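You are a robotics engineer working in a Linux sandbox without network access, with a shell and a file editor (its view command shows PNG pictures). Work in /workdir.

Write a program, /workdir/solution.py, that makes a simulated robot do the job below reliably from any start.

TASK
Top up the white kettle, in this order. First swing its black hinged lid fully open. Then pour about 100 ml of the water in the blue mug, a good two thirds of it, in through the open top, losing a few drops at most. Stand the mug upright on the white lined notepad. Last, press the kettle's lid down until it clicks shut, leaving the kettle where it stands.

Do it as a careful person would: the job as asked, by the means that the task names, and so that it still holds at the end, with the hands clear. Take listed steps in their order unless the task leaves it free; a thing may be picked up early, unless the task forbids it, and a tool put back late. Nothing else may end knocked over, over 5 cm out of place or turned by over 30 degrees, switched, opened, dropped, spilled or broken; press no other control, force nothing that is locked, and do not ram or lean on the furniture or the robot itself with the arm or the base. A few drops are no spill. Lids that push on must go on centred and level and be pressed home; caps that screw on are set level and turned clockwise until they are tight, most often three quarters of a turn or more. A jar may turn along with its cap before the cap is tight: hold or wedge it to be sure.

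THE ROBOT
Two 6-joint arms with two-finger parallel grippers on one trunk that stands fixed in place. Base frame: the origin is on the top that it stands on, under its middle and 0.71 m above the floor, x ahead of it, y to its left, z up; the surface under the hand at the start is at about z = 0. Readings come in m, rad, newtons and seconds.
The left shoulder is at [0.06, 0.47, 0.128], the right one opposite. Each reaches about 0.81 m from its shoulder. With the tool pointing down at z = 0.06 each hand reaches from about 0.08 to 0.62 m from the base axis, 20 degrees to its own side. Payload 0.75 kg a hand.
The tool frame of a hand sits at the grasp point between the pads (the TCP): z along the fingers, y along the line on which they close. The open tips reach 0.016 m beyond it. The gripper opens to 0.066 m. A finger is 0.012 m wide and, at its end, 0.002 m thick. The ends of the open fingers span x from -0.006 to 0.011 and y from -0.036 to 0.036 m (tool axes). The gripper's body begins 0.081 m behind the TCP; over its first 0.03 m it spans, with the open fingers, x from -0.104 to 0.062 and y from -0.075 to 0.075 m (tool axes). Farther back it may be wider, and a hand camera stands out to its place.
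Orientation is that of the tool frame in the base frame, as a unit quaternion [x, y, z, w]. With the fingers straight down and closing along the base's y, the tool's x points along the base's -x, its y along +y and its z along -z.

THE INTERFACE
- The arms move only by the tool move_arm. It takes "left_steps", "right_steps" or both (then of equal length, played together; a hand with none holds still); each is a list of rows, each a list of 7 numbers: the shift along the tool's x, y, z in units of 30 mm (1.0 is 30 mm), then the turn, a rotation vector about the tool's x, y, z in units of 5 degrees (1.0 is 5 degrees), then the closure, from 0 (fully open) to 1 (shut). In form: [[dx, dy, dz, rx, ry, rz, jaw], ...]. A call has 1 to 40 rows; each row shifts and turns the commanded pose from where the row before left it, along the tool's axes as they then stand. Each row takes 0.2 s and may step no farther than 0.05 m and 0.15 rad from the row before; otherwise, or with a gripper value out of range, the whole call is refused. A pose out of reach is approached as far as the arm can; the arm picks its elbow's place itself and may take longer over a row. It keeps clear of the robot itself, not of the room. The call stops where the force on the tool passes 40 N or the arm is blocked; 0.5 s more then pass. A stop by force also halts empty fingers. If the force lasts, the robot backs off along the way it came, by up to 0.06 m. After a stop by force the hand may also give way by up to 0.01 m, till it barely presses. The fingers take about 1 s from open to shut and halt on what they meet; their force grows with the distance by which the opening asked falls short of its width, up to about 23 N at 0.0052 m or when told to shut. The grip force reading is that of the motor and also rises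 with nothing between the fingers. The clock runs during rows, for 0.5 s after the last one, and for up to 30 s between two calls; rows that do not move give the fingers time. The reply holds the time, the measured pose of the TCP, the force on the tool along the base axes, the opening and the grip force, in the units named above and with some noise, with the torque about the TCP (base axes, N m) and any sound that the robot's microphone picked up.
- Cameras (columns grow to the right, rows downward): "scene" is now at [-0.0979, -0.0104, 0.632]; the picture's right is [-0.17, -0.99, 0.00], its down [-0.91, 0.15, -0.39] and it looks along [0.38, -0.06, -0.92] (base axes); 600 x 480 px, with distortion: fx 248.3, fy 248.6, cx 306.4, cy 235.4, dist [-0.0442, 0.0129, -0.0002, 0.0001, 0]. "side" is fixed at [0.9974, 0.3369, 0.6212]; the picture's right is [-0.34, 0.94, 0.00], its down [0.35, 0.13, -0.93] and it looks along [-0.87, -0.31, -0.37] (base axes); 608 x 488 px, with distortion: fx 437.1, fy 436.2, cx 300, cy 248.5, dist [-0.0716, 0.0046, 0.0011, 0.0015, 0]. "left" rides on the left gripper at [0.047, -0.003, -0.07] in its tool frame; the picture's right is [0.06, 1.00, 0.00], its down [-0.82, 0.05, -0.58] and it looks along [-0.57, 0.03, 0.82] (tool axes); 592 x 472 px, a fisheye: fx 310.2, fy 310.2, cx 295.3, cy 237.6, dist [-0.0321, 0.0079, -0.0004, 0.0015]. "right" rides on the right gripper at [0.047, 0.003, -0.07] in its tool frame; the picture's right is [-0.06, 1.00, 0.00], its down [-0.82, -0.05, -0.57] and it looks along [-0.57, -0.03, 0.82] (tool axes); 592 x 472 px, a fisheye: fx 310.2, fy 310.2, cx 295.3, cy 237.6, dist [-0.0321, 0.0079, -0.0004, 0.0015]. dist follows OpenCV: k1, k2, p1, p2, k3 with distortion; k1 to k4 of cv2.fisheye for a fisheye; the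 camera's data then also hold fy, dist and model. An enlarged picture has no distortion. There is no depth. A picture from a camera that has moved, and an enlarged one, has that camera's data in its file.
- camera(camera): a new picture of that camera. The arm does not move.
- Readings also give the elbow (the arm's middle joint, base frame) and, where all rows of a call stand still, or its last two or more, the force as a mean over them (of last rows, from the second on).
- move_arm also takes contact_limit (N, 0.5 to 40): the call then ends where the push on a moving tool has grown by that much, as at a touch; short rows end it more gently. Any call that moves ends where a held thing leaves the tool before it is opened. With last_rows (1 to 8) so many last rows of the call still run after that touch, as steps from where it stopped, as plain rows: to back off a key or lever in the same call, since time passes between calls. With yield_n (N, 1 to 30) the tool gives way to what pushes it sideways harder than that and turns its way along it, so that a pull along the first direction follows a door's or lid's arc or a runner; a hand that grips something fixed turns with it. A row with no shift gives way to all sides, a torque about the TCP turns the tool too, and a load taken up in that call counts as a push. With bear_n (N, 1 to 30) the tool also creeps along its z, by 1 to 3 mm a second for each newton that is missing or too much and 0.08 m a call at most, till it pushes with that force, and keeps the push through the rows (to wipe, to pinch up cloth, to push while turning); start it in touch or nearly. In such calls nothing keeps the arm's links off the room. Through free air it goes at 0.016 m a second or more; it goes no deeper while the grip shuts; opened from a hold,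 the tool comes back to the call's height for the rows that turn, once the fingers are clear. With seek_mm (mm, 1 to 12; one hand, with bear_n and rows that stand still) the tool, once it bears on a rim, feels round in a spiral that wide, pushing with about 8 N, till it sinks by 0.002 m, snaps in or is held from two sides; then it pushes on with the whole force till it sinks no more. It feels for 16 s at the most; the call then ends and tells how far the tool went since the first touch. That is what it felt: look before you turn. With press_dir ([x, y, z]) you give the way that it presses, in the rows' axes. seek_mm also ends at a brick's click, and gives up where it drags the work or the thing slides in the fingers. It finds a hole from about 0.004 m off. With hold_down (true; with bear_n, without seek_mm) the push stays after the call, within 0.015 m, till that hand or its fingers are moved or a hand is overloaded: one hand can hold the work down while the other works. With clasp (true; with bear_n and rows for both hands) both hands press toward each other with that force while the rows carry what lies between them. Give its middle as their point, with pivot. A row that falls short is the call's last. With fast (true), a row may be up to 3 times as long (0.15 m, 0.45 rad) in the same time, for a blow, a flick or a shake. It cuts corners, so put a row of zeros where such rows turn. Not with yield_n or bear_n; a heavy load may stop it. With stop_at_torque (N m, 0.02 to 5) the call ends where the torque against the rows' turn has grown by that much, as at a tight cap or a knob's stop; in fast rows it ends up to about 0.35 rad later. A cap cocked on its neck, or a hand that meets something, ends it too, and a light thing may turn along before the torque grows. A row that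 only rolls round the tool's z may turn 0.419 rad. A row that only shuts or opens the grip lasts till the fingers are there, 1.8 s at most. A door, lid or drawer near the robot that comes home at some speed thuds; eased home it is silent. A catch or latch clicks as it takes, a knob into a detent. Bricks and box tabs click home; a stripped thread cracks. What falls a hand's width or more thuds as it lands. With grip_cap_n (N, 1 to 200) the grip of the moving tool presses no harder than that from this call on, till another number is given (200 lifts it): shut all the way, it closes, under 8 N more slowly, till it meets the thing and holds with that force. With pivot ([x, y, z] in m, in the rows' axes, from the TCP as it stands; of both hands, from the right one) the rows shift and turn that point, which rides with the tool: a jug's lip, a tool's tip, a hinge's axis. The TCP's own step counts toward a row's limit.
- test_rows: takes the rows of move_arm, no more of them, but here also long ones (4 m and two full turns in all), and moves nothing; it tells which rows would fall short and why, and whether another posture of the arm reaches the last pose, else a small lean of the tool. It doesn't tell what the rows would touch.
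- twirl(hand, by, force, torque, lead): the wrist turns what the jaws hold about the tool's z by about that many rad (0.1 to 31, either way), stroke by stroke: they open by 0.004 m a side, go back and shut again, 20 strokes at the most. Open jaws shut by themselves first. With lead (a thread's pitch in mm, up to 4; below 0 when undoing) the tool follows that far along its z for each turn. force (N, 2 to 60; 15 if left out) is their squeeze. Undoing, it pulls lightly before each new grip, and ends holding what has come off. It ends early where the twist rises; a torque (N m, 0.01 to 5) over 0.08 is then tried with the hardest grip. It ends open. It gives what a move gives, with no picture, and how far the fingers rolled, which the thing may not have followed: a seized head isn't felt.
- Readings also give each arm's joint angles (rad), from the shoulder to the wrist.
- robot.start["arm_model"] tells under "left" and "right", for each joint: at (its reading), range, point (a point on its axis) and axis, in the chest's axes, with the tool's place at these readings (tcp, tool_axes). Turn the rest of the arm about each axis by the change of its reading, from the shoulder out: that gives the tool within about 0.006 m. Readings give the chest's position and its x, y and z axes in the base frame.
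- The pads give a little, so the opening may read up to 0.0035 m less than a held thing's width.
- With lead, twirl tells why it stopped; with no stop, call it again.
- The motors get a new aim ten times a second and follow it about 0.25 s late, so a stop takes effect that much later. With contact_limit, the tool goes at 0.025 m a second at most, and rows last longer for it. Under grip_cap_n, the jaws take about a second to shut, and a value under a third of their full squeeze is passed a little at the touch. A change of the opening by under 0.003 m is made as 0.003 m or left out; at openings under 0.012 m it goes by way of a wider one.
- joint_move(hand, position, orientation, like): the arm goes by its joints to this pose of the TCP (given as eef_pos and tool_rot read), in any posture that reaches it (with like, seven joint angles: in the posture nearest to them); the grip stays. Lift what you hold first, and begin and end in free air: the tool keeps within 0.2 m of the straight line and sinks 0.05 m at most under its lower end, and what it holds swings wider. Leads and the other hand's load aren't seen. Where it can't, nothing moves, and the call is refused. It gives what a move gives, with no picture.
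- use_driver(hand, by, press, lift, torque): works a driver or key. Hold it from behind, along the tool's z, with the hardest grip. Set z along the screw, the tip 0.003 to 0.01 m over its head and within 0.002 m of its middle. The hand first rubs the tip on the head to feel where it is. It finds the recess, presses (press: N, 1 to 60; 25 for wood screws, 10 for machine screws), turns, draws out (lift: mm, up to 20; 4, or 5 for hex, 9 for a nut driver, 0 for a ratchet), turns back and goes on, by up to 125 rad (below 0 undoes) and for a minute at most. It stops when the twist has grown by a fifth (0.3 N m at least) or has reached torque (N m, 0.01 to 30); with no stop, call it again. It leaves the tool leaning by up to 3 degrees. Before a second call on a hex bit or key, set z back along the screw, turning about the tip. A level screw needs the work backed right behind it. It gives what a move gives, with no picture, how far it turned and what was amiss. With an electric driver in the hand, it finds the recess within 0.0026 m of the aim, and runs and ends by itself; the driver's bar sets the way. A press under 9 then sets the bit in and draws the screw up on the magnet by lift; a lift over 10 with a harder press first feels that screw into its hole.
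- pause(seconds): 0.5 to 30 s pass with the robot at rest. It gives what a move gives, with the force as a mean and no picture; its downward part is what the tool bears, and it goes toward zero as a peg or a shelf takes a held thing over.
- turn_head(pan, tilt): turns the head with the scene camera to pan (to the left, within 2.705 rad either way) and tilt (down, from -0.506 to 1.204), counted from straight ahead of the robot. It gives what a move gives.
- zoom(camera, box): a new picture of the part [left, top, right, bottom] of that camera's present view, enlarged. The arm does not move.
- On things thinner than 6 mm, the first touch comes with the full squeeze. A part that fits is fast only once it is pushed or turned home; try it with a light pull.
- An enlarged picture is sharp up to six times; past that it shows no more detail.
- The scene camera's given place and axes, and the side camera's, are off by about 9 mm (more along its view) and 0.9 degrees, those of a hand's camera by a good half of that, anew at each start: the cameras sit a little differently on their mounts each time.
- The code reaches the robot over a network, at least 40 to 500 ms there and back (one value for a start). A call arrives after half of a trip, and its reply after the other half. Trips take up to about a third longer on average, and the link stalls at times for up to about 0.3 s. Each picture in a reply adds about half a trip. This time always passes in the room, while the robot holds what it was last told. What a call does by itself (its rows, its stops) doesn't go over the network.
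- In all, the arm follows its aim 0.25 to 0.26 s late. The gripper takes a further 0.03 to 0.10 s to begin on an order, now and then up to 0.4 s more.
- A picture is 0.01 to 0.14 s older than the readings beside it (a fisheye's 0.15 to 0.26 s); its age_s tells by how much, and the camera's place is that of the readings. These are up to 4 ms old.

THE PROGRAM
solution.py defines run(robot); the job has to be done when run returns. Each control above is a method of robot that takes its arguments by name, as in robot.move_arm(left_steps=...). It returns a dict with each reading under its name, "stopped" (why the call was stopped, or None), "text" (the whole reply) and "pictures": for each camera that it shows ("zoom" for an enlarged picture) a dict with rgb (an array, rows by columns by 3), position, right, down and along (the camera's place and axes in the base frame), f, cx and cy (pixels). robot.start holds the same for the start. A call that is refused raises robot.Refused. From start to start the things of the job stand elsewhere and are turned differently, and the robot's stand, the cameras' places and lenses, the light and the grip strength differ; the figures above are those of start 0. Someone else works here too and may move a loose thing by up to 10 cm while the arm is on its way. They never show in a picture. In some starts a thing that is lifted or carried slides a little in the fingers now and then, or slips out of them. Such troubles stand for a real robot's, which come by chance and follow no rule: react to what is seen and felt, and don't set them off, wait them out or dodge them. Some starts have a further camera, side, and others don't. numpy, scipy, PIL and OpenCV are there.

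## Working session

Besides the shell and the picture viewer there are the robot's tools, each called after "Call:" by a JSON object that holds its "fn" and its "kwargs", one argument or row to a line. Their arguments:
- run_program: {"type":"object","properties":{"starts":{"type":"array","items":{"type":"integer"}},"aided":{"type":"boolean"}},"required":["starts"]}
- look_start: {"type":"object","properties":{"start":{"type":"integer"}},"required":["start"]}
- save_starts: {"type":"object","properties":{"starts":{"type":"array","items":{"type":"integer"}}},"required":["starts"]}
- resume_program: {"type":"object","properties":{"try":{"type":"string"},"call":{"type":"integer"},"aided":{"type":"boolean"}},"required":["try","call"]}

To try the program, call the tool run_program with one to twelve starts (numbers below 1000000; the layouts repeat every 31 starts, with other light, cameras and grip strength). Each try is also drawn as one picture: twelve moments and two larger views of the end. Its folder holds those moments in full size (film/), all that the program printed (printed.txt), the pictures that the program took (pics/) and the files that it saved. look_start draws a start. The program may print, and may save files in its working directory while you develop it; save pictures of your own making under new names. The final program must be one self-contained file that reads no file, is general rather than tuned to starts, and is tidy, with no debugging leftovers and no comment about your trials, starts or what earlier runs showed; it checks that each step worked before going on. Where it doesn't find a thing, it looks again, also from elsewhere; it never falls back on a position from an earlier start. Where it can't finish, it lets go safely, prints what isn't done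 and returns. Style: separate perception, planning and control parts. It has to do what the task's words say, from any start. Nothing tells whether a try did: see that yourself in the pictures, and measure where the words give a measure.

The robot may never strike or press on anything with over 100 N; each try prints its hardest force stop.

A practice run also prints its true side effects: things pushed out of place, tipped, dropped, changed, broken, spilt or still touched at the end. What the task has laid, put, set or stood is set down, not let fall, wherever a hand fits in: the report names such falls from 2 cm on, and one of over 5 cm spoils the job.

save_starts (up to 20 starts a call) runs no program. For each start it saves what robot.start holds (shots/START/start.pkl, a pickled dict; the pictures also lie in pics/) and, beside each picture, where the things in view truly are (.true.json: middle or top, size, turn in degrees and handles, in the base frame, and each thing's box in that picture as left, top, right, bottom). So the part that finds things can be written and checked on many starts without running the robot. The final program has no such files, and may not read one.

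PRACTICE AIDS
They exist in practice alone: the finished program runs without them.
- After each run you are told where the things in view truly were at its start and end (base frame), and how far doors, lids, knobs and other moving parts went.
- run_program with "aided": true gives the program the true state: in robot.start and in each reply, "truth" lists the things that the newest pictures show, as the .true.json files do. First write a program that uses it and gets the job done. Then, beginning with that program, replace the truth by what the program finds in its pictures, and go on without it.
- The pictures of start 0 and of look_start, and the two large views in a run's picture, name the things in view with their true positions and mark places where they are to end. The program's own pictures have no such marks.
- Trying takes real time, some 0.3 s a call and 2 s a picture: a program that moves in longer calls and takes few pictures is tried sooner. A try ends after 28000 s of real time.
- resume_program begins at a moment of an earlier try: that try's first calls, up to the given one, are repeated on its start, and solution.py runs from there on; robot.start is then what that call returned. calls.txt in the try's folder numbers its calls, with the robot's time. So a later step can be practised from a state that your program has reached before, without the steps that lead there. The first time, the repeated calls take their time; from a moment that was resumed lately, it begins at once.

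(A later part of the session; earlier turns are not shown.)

```bash
cd /workdir && ls && cat src/a_geometry.py src/c_camera.py
```

```text
dev.py
exp
mont.py
pics
rs.py
runs
shots
solution.py
src
start0
summ.py
tile.py
view
import cv2
import numpy as np
from scipy.spatial.transform import Rotation

# =====================================================================================
# Geometry. A pose is a 4 x 4 matrix; most helpers also take stacks of them.
# =====================================================================================

X, Y, Z = np.eye(3)
DEG = np.pi / 180


def unit(v):
    return v / (np.linalg.norm(v, axis=-1, keepdims=True) + 1e-12)


def wrap(angle):
    return (angle + np.pi) % (2 * np.pi) - np.pi


def heading(angle):
    """The level direction with this bearing."""
    angle = np.asarray(angle, float)
    return np.stack([np.cos(angle), np.sin(angle), 0 * angle], -1)


def bearing(v):
    return np.arctan2(v[..., 1], v[..., 0])


def pose(shift=(0, 0, 0), turn=(0, 0, 0)):
    """The pose with this origin and this rotation vector."""
    shift, turn = np.broadcast_arrays(np.asarray(shift, float), np.asarray(turn, float))
    out = np.zeros(shift.shape[:-1] + (4, 4))
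    rot = Rotation.from_rotvec(turn.reshape(-1, 3).copy()).as_matrix()
    out[..., :3, :3] = rot.reshape(shift.shape + (3,))
    out[..., :3, 3] = shift
    out[..., 3, 3] = 1
    return out


def spin(axis, angle, about=(0, 0, 0)):
    """The turn by an angle about an axis through a point."""
    about = np.asarray(about, float)
    return pose(about, np.asarray(angle, float)[..., None] * axis) @ pose(-about)


def inverse(t):
    out = np.zeros_like(t)
    out[..., :3, :3] = np.swapaxes(t[..., :3, :3], -1, -2)
    out[..., :3, 3] = -np.einsum("...ji,...j->...i", t[..., :3, :3], t[..., :3, 3])
    out[..., 3, 3] = 1
    return out


def carry(t, points):
    """Points (n x 3, or a single one) of a frame, as seen from outside it."""
    points = np.asarray(points, float)
    if points.ndim == 1:
        return t[..., :3, :3] @ points + t[..., :3, 3]
    return points @ np.swapaxes(t[..., :3, :3], -1, -2) + t[..., None, :3, 3]


def turn_of(t):
    return Rotation.from_matrix(t[:3, :3]).as_rotvec()


def nudged(t, step):
    """The pose shifted by step[:3] and turned by step[3:] about its origin, in outer axes."""
    step = np.asarray(step, float)
    return pose(t[:3, 3] + step[..., :3], step[..., 3:]) @ pose(-t[:3, 3]) @ t


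def difference(a, b):
    """The step that nudges pose a to pose b."""
    return np.r_[b[:3, 3] - a[:3, 3], turn_of(b @ inverse(a))]


def distance(a, b):
    """How far apart two poses are: (metres, radians)."""
    step = difference(a, b)
    return np.linalg.norm(step[:3]), np.linalg.norm(step[3:])


def tilt_of(t):
    return np.arccos(np.clip(t[..., 2, 2], -1, 1))


def standing(t, height=0.0):
    """The upright pose at this height with the same place and bearing."""
    return pose([t[0, 3], t[1, 3], height], Z * np.arctan2(t[1, 0] - t[0, 1], t[0, 0] + t[1, 1]))


# =====================================================================================
# Perception: cameras, and fitting the outline of a known shape to a picture
# =====================================================================================

BLUE, DARK = 0, 1  # the picture channels in which edges are sought


class View:
    """A picture together with its camera."""

    def __init__(self, picture):
        self.rgb = picture["rgb"]
        self.size = np.array(self.rgb.shape[1::-1])
        axes = np.stack([picture["right"], picture["down"], picture["along"]], 1)
        self.pose = pose(picture["position"], Rotation.from_matrix(axes).as_rotvec())
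        self.focal = np.array([picture["f"], picture.get("fy", picture["f"])])
        self.centre = np.array([picture["cx"], picture["cy"]])
        self.dist = picture.get("dist")
        self.fisheye = picture.get("model") == "fisheye"
        self.hidden = np.zeros(self.rgb.shape[:2], np.float32)
        smooth = cv2.GaussianBlur(self.rgb.astype(np.float32), (0, 0), 0.8)
        red, blue = smooth[..., 0], smooth[..., 2]
        grey = smooth.mean(2)
        self.channels = [
            (blue - red) / (blue + red + 20) / 0.12,
            -np.log(grey + 0.15 * np.percentile(grey, 85) + 1).astype(np.float32) / 0.25,
        ]

    @property
    def eye(self):
        return self.pose[:3, 3]

    def project(self, points):
        local = (np.asarray(points, float) - self.eye) @ self.pose[:3, :3]
        k = self.dist
        if self.fisheye:
            r = np.hypot(local[..., 0], local[..., 1]) + 1e-9
            a = np.arctan2(r, local[..., 2])
            gain = a * np.polyval([k[3], k[2], k[1], k[0], 1], a * a) / r
            return local[..., :2] * gain[..., None] * self.focal + self.centre
        flat = local[..., :2] / np.maximum(local[..., 2:], 1e-3)
        if k is not None:
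            x, y = flat[..., 0], flat[..., 1]
            r2 = np.minimum(x * x + y * y, 4.0)
            gain = np.polyval([k[4], k[1], k[0], 1], r2)
            flat = np.stack([x * gain + 2 * k[2] * x * y + k[3] * (r2 + 2 * x * x),
                             y * gain + 2 * k[3] * x * y + k[2] * (r2 + 2 * y * y)], -1)
        return flat * self.focal + self.centre

    def shows(self, pixels, margin=3):
        inside = ((pixels > margin) & (pixels < self.size - 1 - margin)).all(-1)
        return inside & (sample(self.hidden, pixels) < 0.5)

    def values(self, channel, pixels):
        """Channel values at pixels; the last axis but one runs along the channel numbers."""
        out = np.zeros(pixels.shape[:-1], np.float32)
        for number, image in enumerate(self.channels):
            mine = channel == number
            if mine.any():
                out[..., mine] = sample(image, pixels[..., mine, :])
        return out


def sample(image, pixels):
    grid = np.clip(pixels, -1e4, 1e4).astype(np.float32).reshape(-1, pixels.shape[-2], 2)
    out = cv2.remap(image, grid[..., 0], grid[..., 1], cv2.INTER_LINEAR, borderMode=cv2.BORDER_REPLICATE)
    return out.reshape(pixels.shape[:-1])


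class Edges:
    """Points on the edges that a thing shows to an eye, in the thing's own frame.

    Each has a tangent and a normal that points to the side where its channel is lower."""

    def __init__(self, eye):
        self.eye = eye
        self.point = self.tangent = self.normal = np.zeros((0, 3))
        self.channel = np.zeros(0, int)

    def add(self, channel, centre, tangent, side, radius=0.0, keep=None):
        """Adds the silhouette, on the given side, of a tube along the centre points."""
        tangent = unit(np.broadcast_to(tangent, centre.shape))
        sight = self.eye - centre
        sight = sight - tangent * (sight * tangent).sum(1, keepdims=True)
        normal = np.cross(tangent, unit(sight))
        normal *= np.where((normal * side).sum(1, keepdims=True) < 0, -1, 1)
        radius = np.reshape(radius, (-1, 1))
        lean = np.minimum(radius / np.linalg.norm(sight, axis=1, keepdims=True), 0.99)
        point = centre + radius * (normal * np.sqrt(1 - lean**2) + unit(sight) * lean)
        seen = np.ones(len(point), bool) if keep is None else keep(point)
        self.point = np.r_[self.point, point[seen]]
        self.tangent = np.r_[self.tangent, tangent[seen]]
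        self.normal = np.r_[self.normal, normal[seen]]
        self.channel = np.r_[self.channel, np.full(seen.sum(), channel)]

    def add_arc(self, channel, radius, height, bearings, side=(1, 0), tube=0.0, at=(0, 0, 0), keep=None):
        """Adds part of a level ring; side is (outward, upward)."""
        out = heading(bearings)
        self.add(channel, at + out * radius + Z * height, np.cross(Z, out), side[0] * out + side[1] * Z, tube, keep)

    def misses(self, points, radius, low, high):
        """Whether the lines of sight through the points miss an upright cylinder on the z axis."""
        sight = points - self.eye
        with np.errstate(divide="ignore", invalid="ignore"):
            ends = np.sort((np.array([low, high]) - self.eye[2]) / sight[:, 2:], 1)
        nearest = -(sight[:, :2] @ self.eye[:2]) / ((sight[:, :2] ** 2).sum(1) + 1e-12)
        along = np.clip(nearest, ends[:, 0], ends[:, 1])
        return np.linalg.norm(self.eye[:2] + along[:, None] * sight[:, :2], axis=1) > radius


def edges_for(view, shape, where):
    return shape(carry(inverse(where), view.eye))


def contrast(view, edges, poses, reach):
    """How well the picture agrees with the edges at each of the poses, from -1 to 1."""
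    inner = view.project(carry(poses, edges.point - reach * edges.normal))
    outer = view.project(carry(poses, edges.point + reach * edges.normal))
    step = np.tanh(view.values(edges.channel, inner) - view.values(edges.channel, outer))
    return (step * (view.shows(inner) & view.shows(outer))).mean(-1)


def search(view, shape, guess, spread, reaches=(0.008, 0.004, 0.002, 0.001), count=1500):
    """Random search round a guess for the pose at which a shape's outline stands out most."""
    rng = np.random.default_rng(0)
    spread = np.asarray(spread, float)
    steps = rng.normal(size=(3 * count, 6)) * spread
    for reach in np.repeat(reaches, 2):
        edges = edges_for(view, shape, nudged(guess, steps[0]))
        doubt = ((steps / (spread + 1e-9)) ** 2).sum(1)
        score = contrast(view, edges, nudged(guess, steps), reach) - 0.003 * doubt
        elite = steps[np.argsort(-score)[:30]]
        pairs = rng.integers(0, len(elite), (3, count))
        jitter = rng.normal(size=(count, 6)) * np.minimum(spread, reach * np.repeat([0.4, 8], 3))
        steps = np.r_[elite, elite[pairs[0] // 2] + 0.5 * (elite[pairs[1]] - elite[pairs[2]]) + jitter]
    return nudged(guess, steps[0])


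def locate_edges(view, edges, where, span):
    """Looks across each edge point. Returns pixels, unit normals, offsets found and their validity."""
    pixel = view.project(carry(where, edges.point))
    along = unit(view.project(carry(where, edges.point + 1e-4 * edges.tangent)) - pixel)
    across = along[:, ::-1] * [1, -1]
    outward = view.project(carry(where, edges.point + 1e-4 * edges.normal)) - pixel
    across *= np.where((across * outward).sum(1, keepdims=True) < 0, -1, 1)
    offsets = np.arange(-span - 1, span + 1.01, 0.5)
    profile = view.values(edges.channel, pixel + offsets[:, None, None] * across)
    drop, offsets = profile[:-4] - profile[4:], offsets[2:-2]
    best = np.argmax(drop * (1 - 0.6 * (offsets[:, None] / span) ** 2), 0).clip(1, len(offsets) - 2)
    before, peak, after = (drop[best + k, np.arange(len(best))] for k in (-1, 0, 1))
    found = offsets[best] + np.clip(0.25 * (before - after) / np.minimum(before - 2 * peak + after, -1e-6), -0.5, 0.5)
    return pixel, across, found, (peak > 0.15) & view.shows(pixel + found[:, None] * across)


class Fit:
    """A fitted pose, with the share and number of visible edge points that lie on true edges."""

    def __init__(self, where, share, count):
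        self.pose, self.share, self.count = where, share, count

    def good(self, share=0.6, count=40):
        return self.share >= share and self.count >= count


def refine(view, shape, start, spread, guess=None, spans=(10, 7, 5, 3, 3)):
    """Pulls a shape's outline onto the picture's edges; spread is the doubt about the guess."""
    where, guess = start, start if guess is None else guess
    spread = np.maximum(spread, 1e-6)
    for span in spans:
        edges = edges_for(view, shape, where)
        pixel, across, found, valid = locate_edges(view, edges, where, span)
        moved = view.project(carry(nudged(where, np.eye(6) * 1e-5), edges.point))
        slope = ((moved - pixel) * across).sum(-1).T / 1e-5
        step, off = np.zeros(6), difference(guess, where)
        for scale in np.array([1.0, 0.5, 0.3, 0.2, 0.2]) * span:
            weight = 0.3 * valid / (1 + ((found - slope @ step) / scale) ** 2) ** 2
            normal = (slope.T * weight) @ slope + np.diag(spread**-2.0)
            step = np.linalg.solve(normal, (slope.T * weight) @ found - off / spread**2)
        where = nudged(where, step)
    hits = (valid & (np.abs(found - slope @ step) < 1.5)).sum()
    return Fit(where, hits / max(view.shows(pixel).sum(), 1), hits)


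def fit_shape(view, shape, guess, spread):
    spread = np.asarray(spread, float)
    return refine(view, shape, search(view, shape, guess, spread), spread, guess)
```

```bash
cd /workdir && cat exp/shapes0.py exp/lib2.py dev.py tile.py; cat exp/e3.py exp/e4.py
```

```text
HANDLE=np.array([(0.043,0.0785),(0.050,0.081),(0.057,0.080),(0.064,0.075),(0.069,0.067),(0.071,0.058),(0.070,0.049),(0.066,0.040),(0.060,0.032),(0.052,0.025),(0.044,0.021)])
def mug_edges(eye):
    e=Edges(eye); near=bearing(eye); rho=np.hypot(*eye[:2])
    if eye[2]>0.097: e.add_arc(BLUE,0.0374,0.0949,np.linspace(0,2*np.pi,60,endpoint=False),side=(-1,0))
    else: e.add_arc(BLUE,0.037,0.093,near+np.linspace(-1,1,25),side=(0,1),tube=0.002)
    if rho>0.045:
        z=np.linspace(0.012,0.088,16); side=heading(near+np.pi/2)
        for s in (1,-1): e.add(BLUE,z[:,None]*Z,Z,s*side,0.0369+0.023*z)
        half=np.arccos(0.037/rho)*0.8
        e.add_arc(BLUE,0.034,0.006,near+np.linspace(-half,half,20),side=(1,-1),tube=0.003)
    c=np.insert(HANDLE,1,0,1); t=np.gradient(c,axis=0); n=np.cross(unit(t),Y)
    across=unit(np.cross(t,eye-c)); r=np.hypot(0.0072*across[:,1],0.0048*(across*n).sum(1))
    for s in (1,-1): e.add(BLUE,c,t,s*across,r,keep=lambda p:e.misses(p,0.041,0,0.095))
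    return e
def finger_edges(gap):
    lines=[((0.0095,0.002,0.016),(0.0157,0.0154,-0.015),14,X+Z),((0,0,0.016),(-0.0171,0.0047,-0.03),16,-Y),((0.011,0,0.016),(0,0,0.016),4,-Y)]
    def shape(eye):
        e=Edges(eye)
        for m in np.array([[1,1,1],[1,-1,1.]]):
            for a,b,n,side in lines:
                e.add(DARK,(np.linspace(a,b,n+2)[1:-1]+Y*gap/2)*m,np.subtract(b,a)*m,side*m)
        return e
    return shape
import pickle,json
LOG=[]
def fmt(d): return np.round(np.r_[d[:3]*1000,np.degrees(d[3:])],1)
np.set_printoptions(suppress=True,linewidth=200,precision=4)
def tool(r,h): return pose(r[h+'_eef_pos'],Rotation.from_quat(r[h+'_tool_rot']).as_rotvec())
def frame(p,z,y):
    z=unit(z); y=unit(y-z*(y@z)); T=np.eye(4); T[:3,:3]=np.stack([np.cross(y,z),y,z],1); T[:3,3]=p; return T
def ik(h,T):
    p,R=T[:3,3],T[:3,:3]
    S=np.array([0.06,0.47 if h=='left' else -0.47,0.128]); w=p-0.2*R[:,2]-S
    q1=np.arctan2(w[1],w[0]); r=np.hypot(w[0],w[1]); d=np.linalg.norm(w); L1=np.hypot(.3,.06)
    c=(d*d-L1*L1-.09)/(2*L1*.3)
    if abs(c)>1: return None
    e=np.arccos(c); a=np.arctan2(r,w[2])-np.arctan2(.3*np.sin(e),L1+.3*np.cos(e)); off=np.arctan2(.06,.3)
    q2=a-off;q3=e+off
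    M=(spin(Z,q1)@spin(Y,q2+q3))[:3,:3].T@R
    return np.array([q1,q2,q3,np.arctan2(M[1,2],M[0,2]),np.arccos(M[2,2]),np.arctan2(M[2,1],-M[2,0])])
class Arm:
    def __init__(s,robot,h,st):
        s.robot=robot;s.h=h;s.r=robot.start;s.cmd=s.read;s.jaw=0.
        v=View(st['pictures'][h]); s.nominal=inverse(tool(st,h))@v.pose; v.pose=s.nominal
        F=fit_shape(v,finger_edges(0.066),np.eye(4),[0.004]*3+[0.006]*3); print('cal',fmt(difference(np.eye(4),F.pose)),F.share); s.mount=inverse(F.pose)@s.nominal
    @property
    def read(s): return tool(s.r,s.h)
    def show(s,tag=''):
        r=s.r;h=s.h
        extra=[l for l in r['text'].split('\n') if not l.startswith(('left','right','chest','head','clock'))]
        print(tag,r['clock'],s.read[:3,3],'err',fmt(difference(s.cmd,s.read)),'F',r[h+'_contact_force'],'gap',r[h+'_finger_gap'],r[h+'_grasp_force'],extra)
    def path(s,poses,jaw=None,step=0.03,turn=0.12,**kw):
        if jaw is not None: s.jaw=jaw
        rows=[];T=s.cmd
        for T1 in poses:
            T0=T; d=difference(T0,T1); n=max(1,int(np.ceil(max(np.linalg.norm(d[:3])/step,np.linalg.norm(d[3:])/turn))))
            for i in range(1,n+1):
                Tn=nudged(T0,d*i/n); D=inverse(T)@Tn; rows.append([float(v) for v in [*(D[:3,3]/0.03),*(turn_of(D)/(5*DEG)),s.jaw]]); T=Tn
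        s.cmd=T
        for i in range(0,len(rows),40):
            s.r=s.robot.move_arm(**{s.h+'_steps':rows[i:i+40]},**kw); LOG.append(('move',s.r))
            if s.r['stopped']: s.show('STOP'); s.cmd=s.read; break
        return s.r
    def to(s,T,**kw): return s.path([T],**kw)
    def rel(s,T,**kw): return s.to(nudged(s.cmd,difference(s.read,T)),**kw)
    def settle(s,T,n=3):
        for i in range(n):
            if distance(s.read,T)[0]<0.0012: break
            s.rel(T)
    def grip(s,jaw,**kw): return s.path([s.cmd]*2,jaw=jaw,**kw)
    def jump(s,T,**kw):
        s.r=s.robot.joint_move(hand=s.h,position=[float(v) for v in T[:3,3]],orientation=[float(v) for v in Rotation.from_matrix(T[:3,:3]).as_quat()],**kw); s.cmd=T; LOG.append(('move',s.r))
    def look(s):
        r=s.robot.camera(camera=s.h); v=View(r['pictures'][s.h]); v.tool=v.pose@inverse(s.nominal); v.pose=v.tool@s.mount; v.truth={t['name']:t for t in r['truth']}
        LOG.append(('look',dict(r,pose=v.pose,tool=v.tool))); return v
def zoom(robot,st,cam,p,size):
    v=View(st['pictures'][cam]); u=v.project(p); h=0.5*size*v.focal[0]/((p-v.eye)@v.pose[:3,2])
    r=robot.zoom(camera=cam,box=[float(max(0,u[0]-1.25*h)),float(max(0,u[1]-h)),float(min(v.size[0],u[0]+1.25*h)),float(min(v.size[1],u[1]+h))]); LOG.append((cam+'zoom',r))
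    v=View(r['pictures']['zoom']); v.truth={t['name']:t for t in r['truth']}; return v
def mug_truth(t):
    a=np.radians(t['yaw']); c=np.array(t['centre'])-0.019*heading(a); return pose([c[0],c[1],0],Z*a)
def run(robot):
    try: main(robot)
    finally: pickle.dump(LOG,open('log.pkl','wb'))
import json,pickle,glob,os,sys,time
def pic(path):
    p=json.load(open(path[:-4]+'.json')); p['rgb']=cv2.imread(path)[...,::-1].copy(); return p
def draw(v,items,scale=1,gamma=0.7,text=None):
    im=(255*(v.rgb[...,::-1]/255.)**gamma).astype(np.uint8); im=cv2.resize(im,None,fx=scale,fy=scale,interpolation=cv2.INTER_CUBIC)
    for i,P in enumerate(items):
        if isinstance(P,tuple): P=carry(P[1],edges_for(v,*P).point)
        uv=v.project(P) if np.shape(P)[-1]==3 else P
        for u in (np.reshape(uv,(-1,2))+0.5)*scale-0.5:
            if np.all(np.abs(u)<5000): cv2.circle(im,(int(u[0]*16),int(u[1]*16)),18,[(0,255,255),(0,0,255),(0,255,0),(255,0,255),(255,255,0)][i%5],-1,cv2.LINE_AA,4)
    if text: cv2.putText(im,text,(5,22),0,0.7,(0,255,0),2)
    return im
def grid(ims,cols=3,w=600,out='view/t.png',aspect=0.8):
    h=int(w*aspect); o=[]
    for im in ims:
        s=min(w/im.shape[1],h/im.shape[0]); im=cv2.resize(im,None,fx=s,fy=s,interpolation=cv2.INTER_AREA); c=np.zeros((h,w,3),np.uint8); c[:im.shape[0],:im.shape[1]]=im[:h,:w]; o.append(c)
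    while len(o)%cols: o.append(0*o[0])
    cv2.imwrite(out,np.vstack([np.hstack(o[i:i+cols]) for i in range(0,len(o),cols)]))
def mug_truth(t):
    a=np.radians(t['yaw']); c=np.array(t['centre'])-0.019*heading(a); return pose([c[0],c[1],0],Z*a)
def kettle_truth(T):
    L=T['kettle lid']; a=np.arctan2(*(np.array(T['kettle']['handles'][0])-L['handles'][0])[1::-1]); 
    c=(np.array(L['centre'])+np.array(L['pivot'])-0.0585*heading(a)+np.array(T['kettle']['centre'])-0.028*heading(a))/3
    return pose([c[0],c[1],0],Z*a)
def pad_truth(t): return pose([t['centre'][0],t['centre'][1],0],Z*np.radians(t['yaw']))
def shot_truth(s):
    T={}
    for f in glob.glob(f'shots/{s}/pics/*.true.json'):
        for t in json.load(open(f))['things']: T.setdefault(t['name'],t)
    return T
def fmt(d): return np.round(np.r_[d[:3]*1000,np.degrees(d[3:])],1)
np.set_printoptions(suppress=True,linewidth=200)
import cv2,sys,numpy as np,os
def tile(files,out,cols=3,w=600,h=480,gamma=0.75):
    ims=[]
    for f in files:
        im=cv2.imread(f) if isinstance(f,str) else f
        s=min(w/im.shape[1],h/im.shape[0]); im=cv2.resize(im,None,fx=s,fy=s,interpolation=cv2.INTER_AREA if s<1 else cv2.INTER_CUBIC)
        im=(255*(im/255.)**gamma).astype(np.uint8)
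        c=np.zeros((h,w,3),np.uint8); c[:im.shape[0],:im.shape[1]]=im[:h,:w]
        if isinstance(f,str): cv2.putText(c,os.path.basename(f)[:-4],(5,16),0,0.5,(0,255,255),1)
        ims.append(c)
    while len(ims)%cols: ims.append(np.zeros_like(ims[0]))
    cv2.imwrite(out,np.vstack([np.hstack(ims[i:i+cols]) for i in range(0,len(ims),cols)]))
if __name__=='__main__':
    cols=int(sys.argv[1]); w=int(sys.argv[2])
    tile(sys.argv[3:],'view/t.png',cols,w,int(w*0.8))
def rim(phi,tau,depth,flip):
    # fingertip centre 'depth' below the rim; the wall crossing is centred between tip and rim
    r=heading(phi); t=np.cross(Z,r); z=-Z*np.cos(tau)+t*np.sin(tau)
    tip=r*0.0365+Z*(0.095-depth)+t*np.tan(tau)*depth*0.25
    T=frame(tip,z,r*flip); return T@pose([-0.005,0,-0.016])
def handle(pitch,tip,flip):
    z=-X*np.cos(pitch)-Z*np.sin(pitch); return frame(np.array([tip[0],0,tip[1]]),z,Y*flip)@pose([-0.005,0,-0.016])
def main(robot):
    st=pickle.load(open('/workdir/shots/18/start.pkl','rb'))
    a=Arm(robot,'right',st)
    def mug_now(): 
        v=zoom(robot,st,'side',a.read[:3,3]-Z*0.02,0.25); m=v.truth['mug']; print('      mug',m['centre'],'yaw',m['yaw'],'tilt',m['tilt']); return m
    m={'centre':[0.101,-0.148,0.048],'yaw':-124}
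    for name,f in [('rim0',lambda y,fl:rim(0-y,0,0.033,fl)),('rim45',lambda y,fl:rim(0-y,45*DEG,0.028,fl)),('rim30',lambda y,fl:rim(0-y,30*DEG,0.033,fl)),('handle',lambda y,fl:handle(65*DEG,(0.055,0.045),fl))]:
        M=mug_truth(m); y=m['yaw']*DEG
        G=min([f(y,1),f(y,-1)],key=lambda G:(M@G)[1,0]); print('==',name,ik('right',M@G))
        back=pose([0,0,-0.07]); a.jump(pose(Z*0.03)@M@G@back); a.to(M@G@back,jaw=0.4)
        for b in (back,pose([0,0,-0.035])):
            v=a.look(); F=fit_shape(v,mug_edges,M,[0.012]*3+[0.06,0.06,0.06 if name=='handle' else 0.01]); print('   fit',fmt(difference(M,F.pose)),round(F.share,2),F.count); M=F.pose
            a.rel(M@G@pose([0,0,-0.035]) if b is back else M@G,step=0.01)
        a.settle(M@G); a.show('at'); a.grip(1,grip_cap_n=200); a.show('grip'); v=a.look(); mug_now()
        low=a.cmd; a.to(pose(Z*0.035)@a.cmd,step=0.01); a.show('lift'); v=a.look(); F=fit_shape(v,mug_edges,v.tool@inverse(G),[0.004]*3+[0.1]*3); print('   ingrip',fmt(difference(inverse(G),inverse(v.tool)@F.pose)),round(F.share,2),F.count); m1=mug_now()
        if m1['tilt']<15:
            a.to(pose(Z*0.04)@a.cmd,step=0.01); up=a.cmd; c=carry(up@inverse(G),Z*0.05)
            for ax in (X,-X,Y):
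                a.to(spin(ax,35*DEG,c)@up,turn=0.07); v=a.look(); F=fit_shape(v,mug_edges,v.tool@inverse(G),[0.004]*3+[0.1]*3); print('   ingrip',ax,fmt(difference(inverse(G),inverse(v.tool)@F.pose)),round(F.share,2),F.count,'seen tilt',round(tilt_of(F.pose)/DEG,1)); mug_now()
            a.to(up,turn=0.07); mug_now()
        a.to(low,step=0.01); a.grip(0.4); a.to(a.cmd@back); m=mug_now(); a.to(pose(Z*0.03)@a.cmd)
def main(robot):
    st=pickle.load(open('/workdir/shots/0/start.pkl','rb'))
    a=Arm(robot,'left',st)
    knob=np.array([0.212,-0.003,0.222]); piv=np.array([0.202,0.071,0.199]); ax=unit(np.array([-0.99,-0.12,0]))
    def lid(tag=''):
        v=zoom(robot,st,'side',knob+Z*0.02,0.22); print('    lid',v.truth['kettle lid']['now'],v.truth['kettle']['centre'],v.truth['kettle']['tilt']); return v.truth['kettle lid']['now']
    T0=spin(ax,20*DEG,knob)@frame(knob+Z*0.007,-Z,-ax)
    def at(t): k=carry(spin(ax,t*DEG,piv),knob); return pose(k-knob)@spin(ax,0.4*t*DEG,knob)@T0
    a.jump(T0@pose([0,0,-0.07])); a.to(T0@pose([0,0,-0.03]),jaw=0.5); a.rel(T0,step=0.01); a.settle(T0); last=0
    for t in (40,55,65,74,82):
        a.grip(1,grip_cap_n=12); off=a.cmd[:3,3]-a.read[:3,3]
        a.path([pose(off)@at(u) for u in np.arange(last+2.5,t+0.1,2.5)]); a.settle(at(t),1); lid(); a.grip(0.4); a.show('rel'); r=robot.pause(seconds=1.5); print([l for l in r['text'].split('\n') if not l.startswith(('left','right','chest','head','clock'))],[k for k in r if not k.startswith(('left','right'))])
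        now=lid(); last=now
        if now>80: break
        a.rel(at(now),step=0.015); a.settle(at(now))
    a.to(a.cmd@pose([0,0,-0.07]),jaw=1); now=lid()
    # push shut with closed tips on the dome between knob and hinge
    p=piv+unit((knob-piv)*[1,1,0])*0.048+Z*0.012
    def push(t,back=0):
        q=carry(spin(ax,t*DEG,piv),p+Z*back); return spin(ax,(20+t*0.55)*DEG,q)@frame(q,-Z,-ax)@pose([-0.005,0,-0.016])
    a.rel(push(now,0.03)); a.rel(push(now,0.003),step=0.01); off=a.cmd[:3,3]-a.read[:3,3]; last=now
    for t in (72,64,56,48,40,30,15,5,0):
        if t<last: a.path([pose(off)@push(u) for u in np.arange(last-2.5,t-0.1,-2.5)]); a.show(str(t)); now=lid(); last=t
        if now<3: break
    for i in range(6):
        a.to(pose(-Z*0.005)@a.cmd); a.show('press')
        if lid()<0.5: break
    a.to(pose(Z*0.05)@a.cmd); a.show('up'); lid()
```

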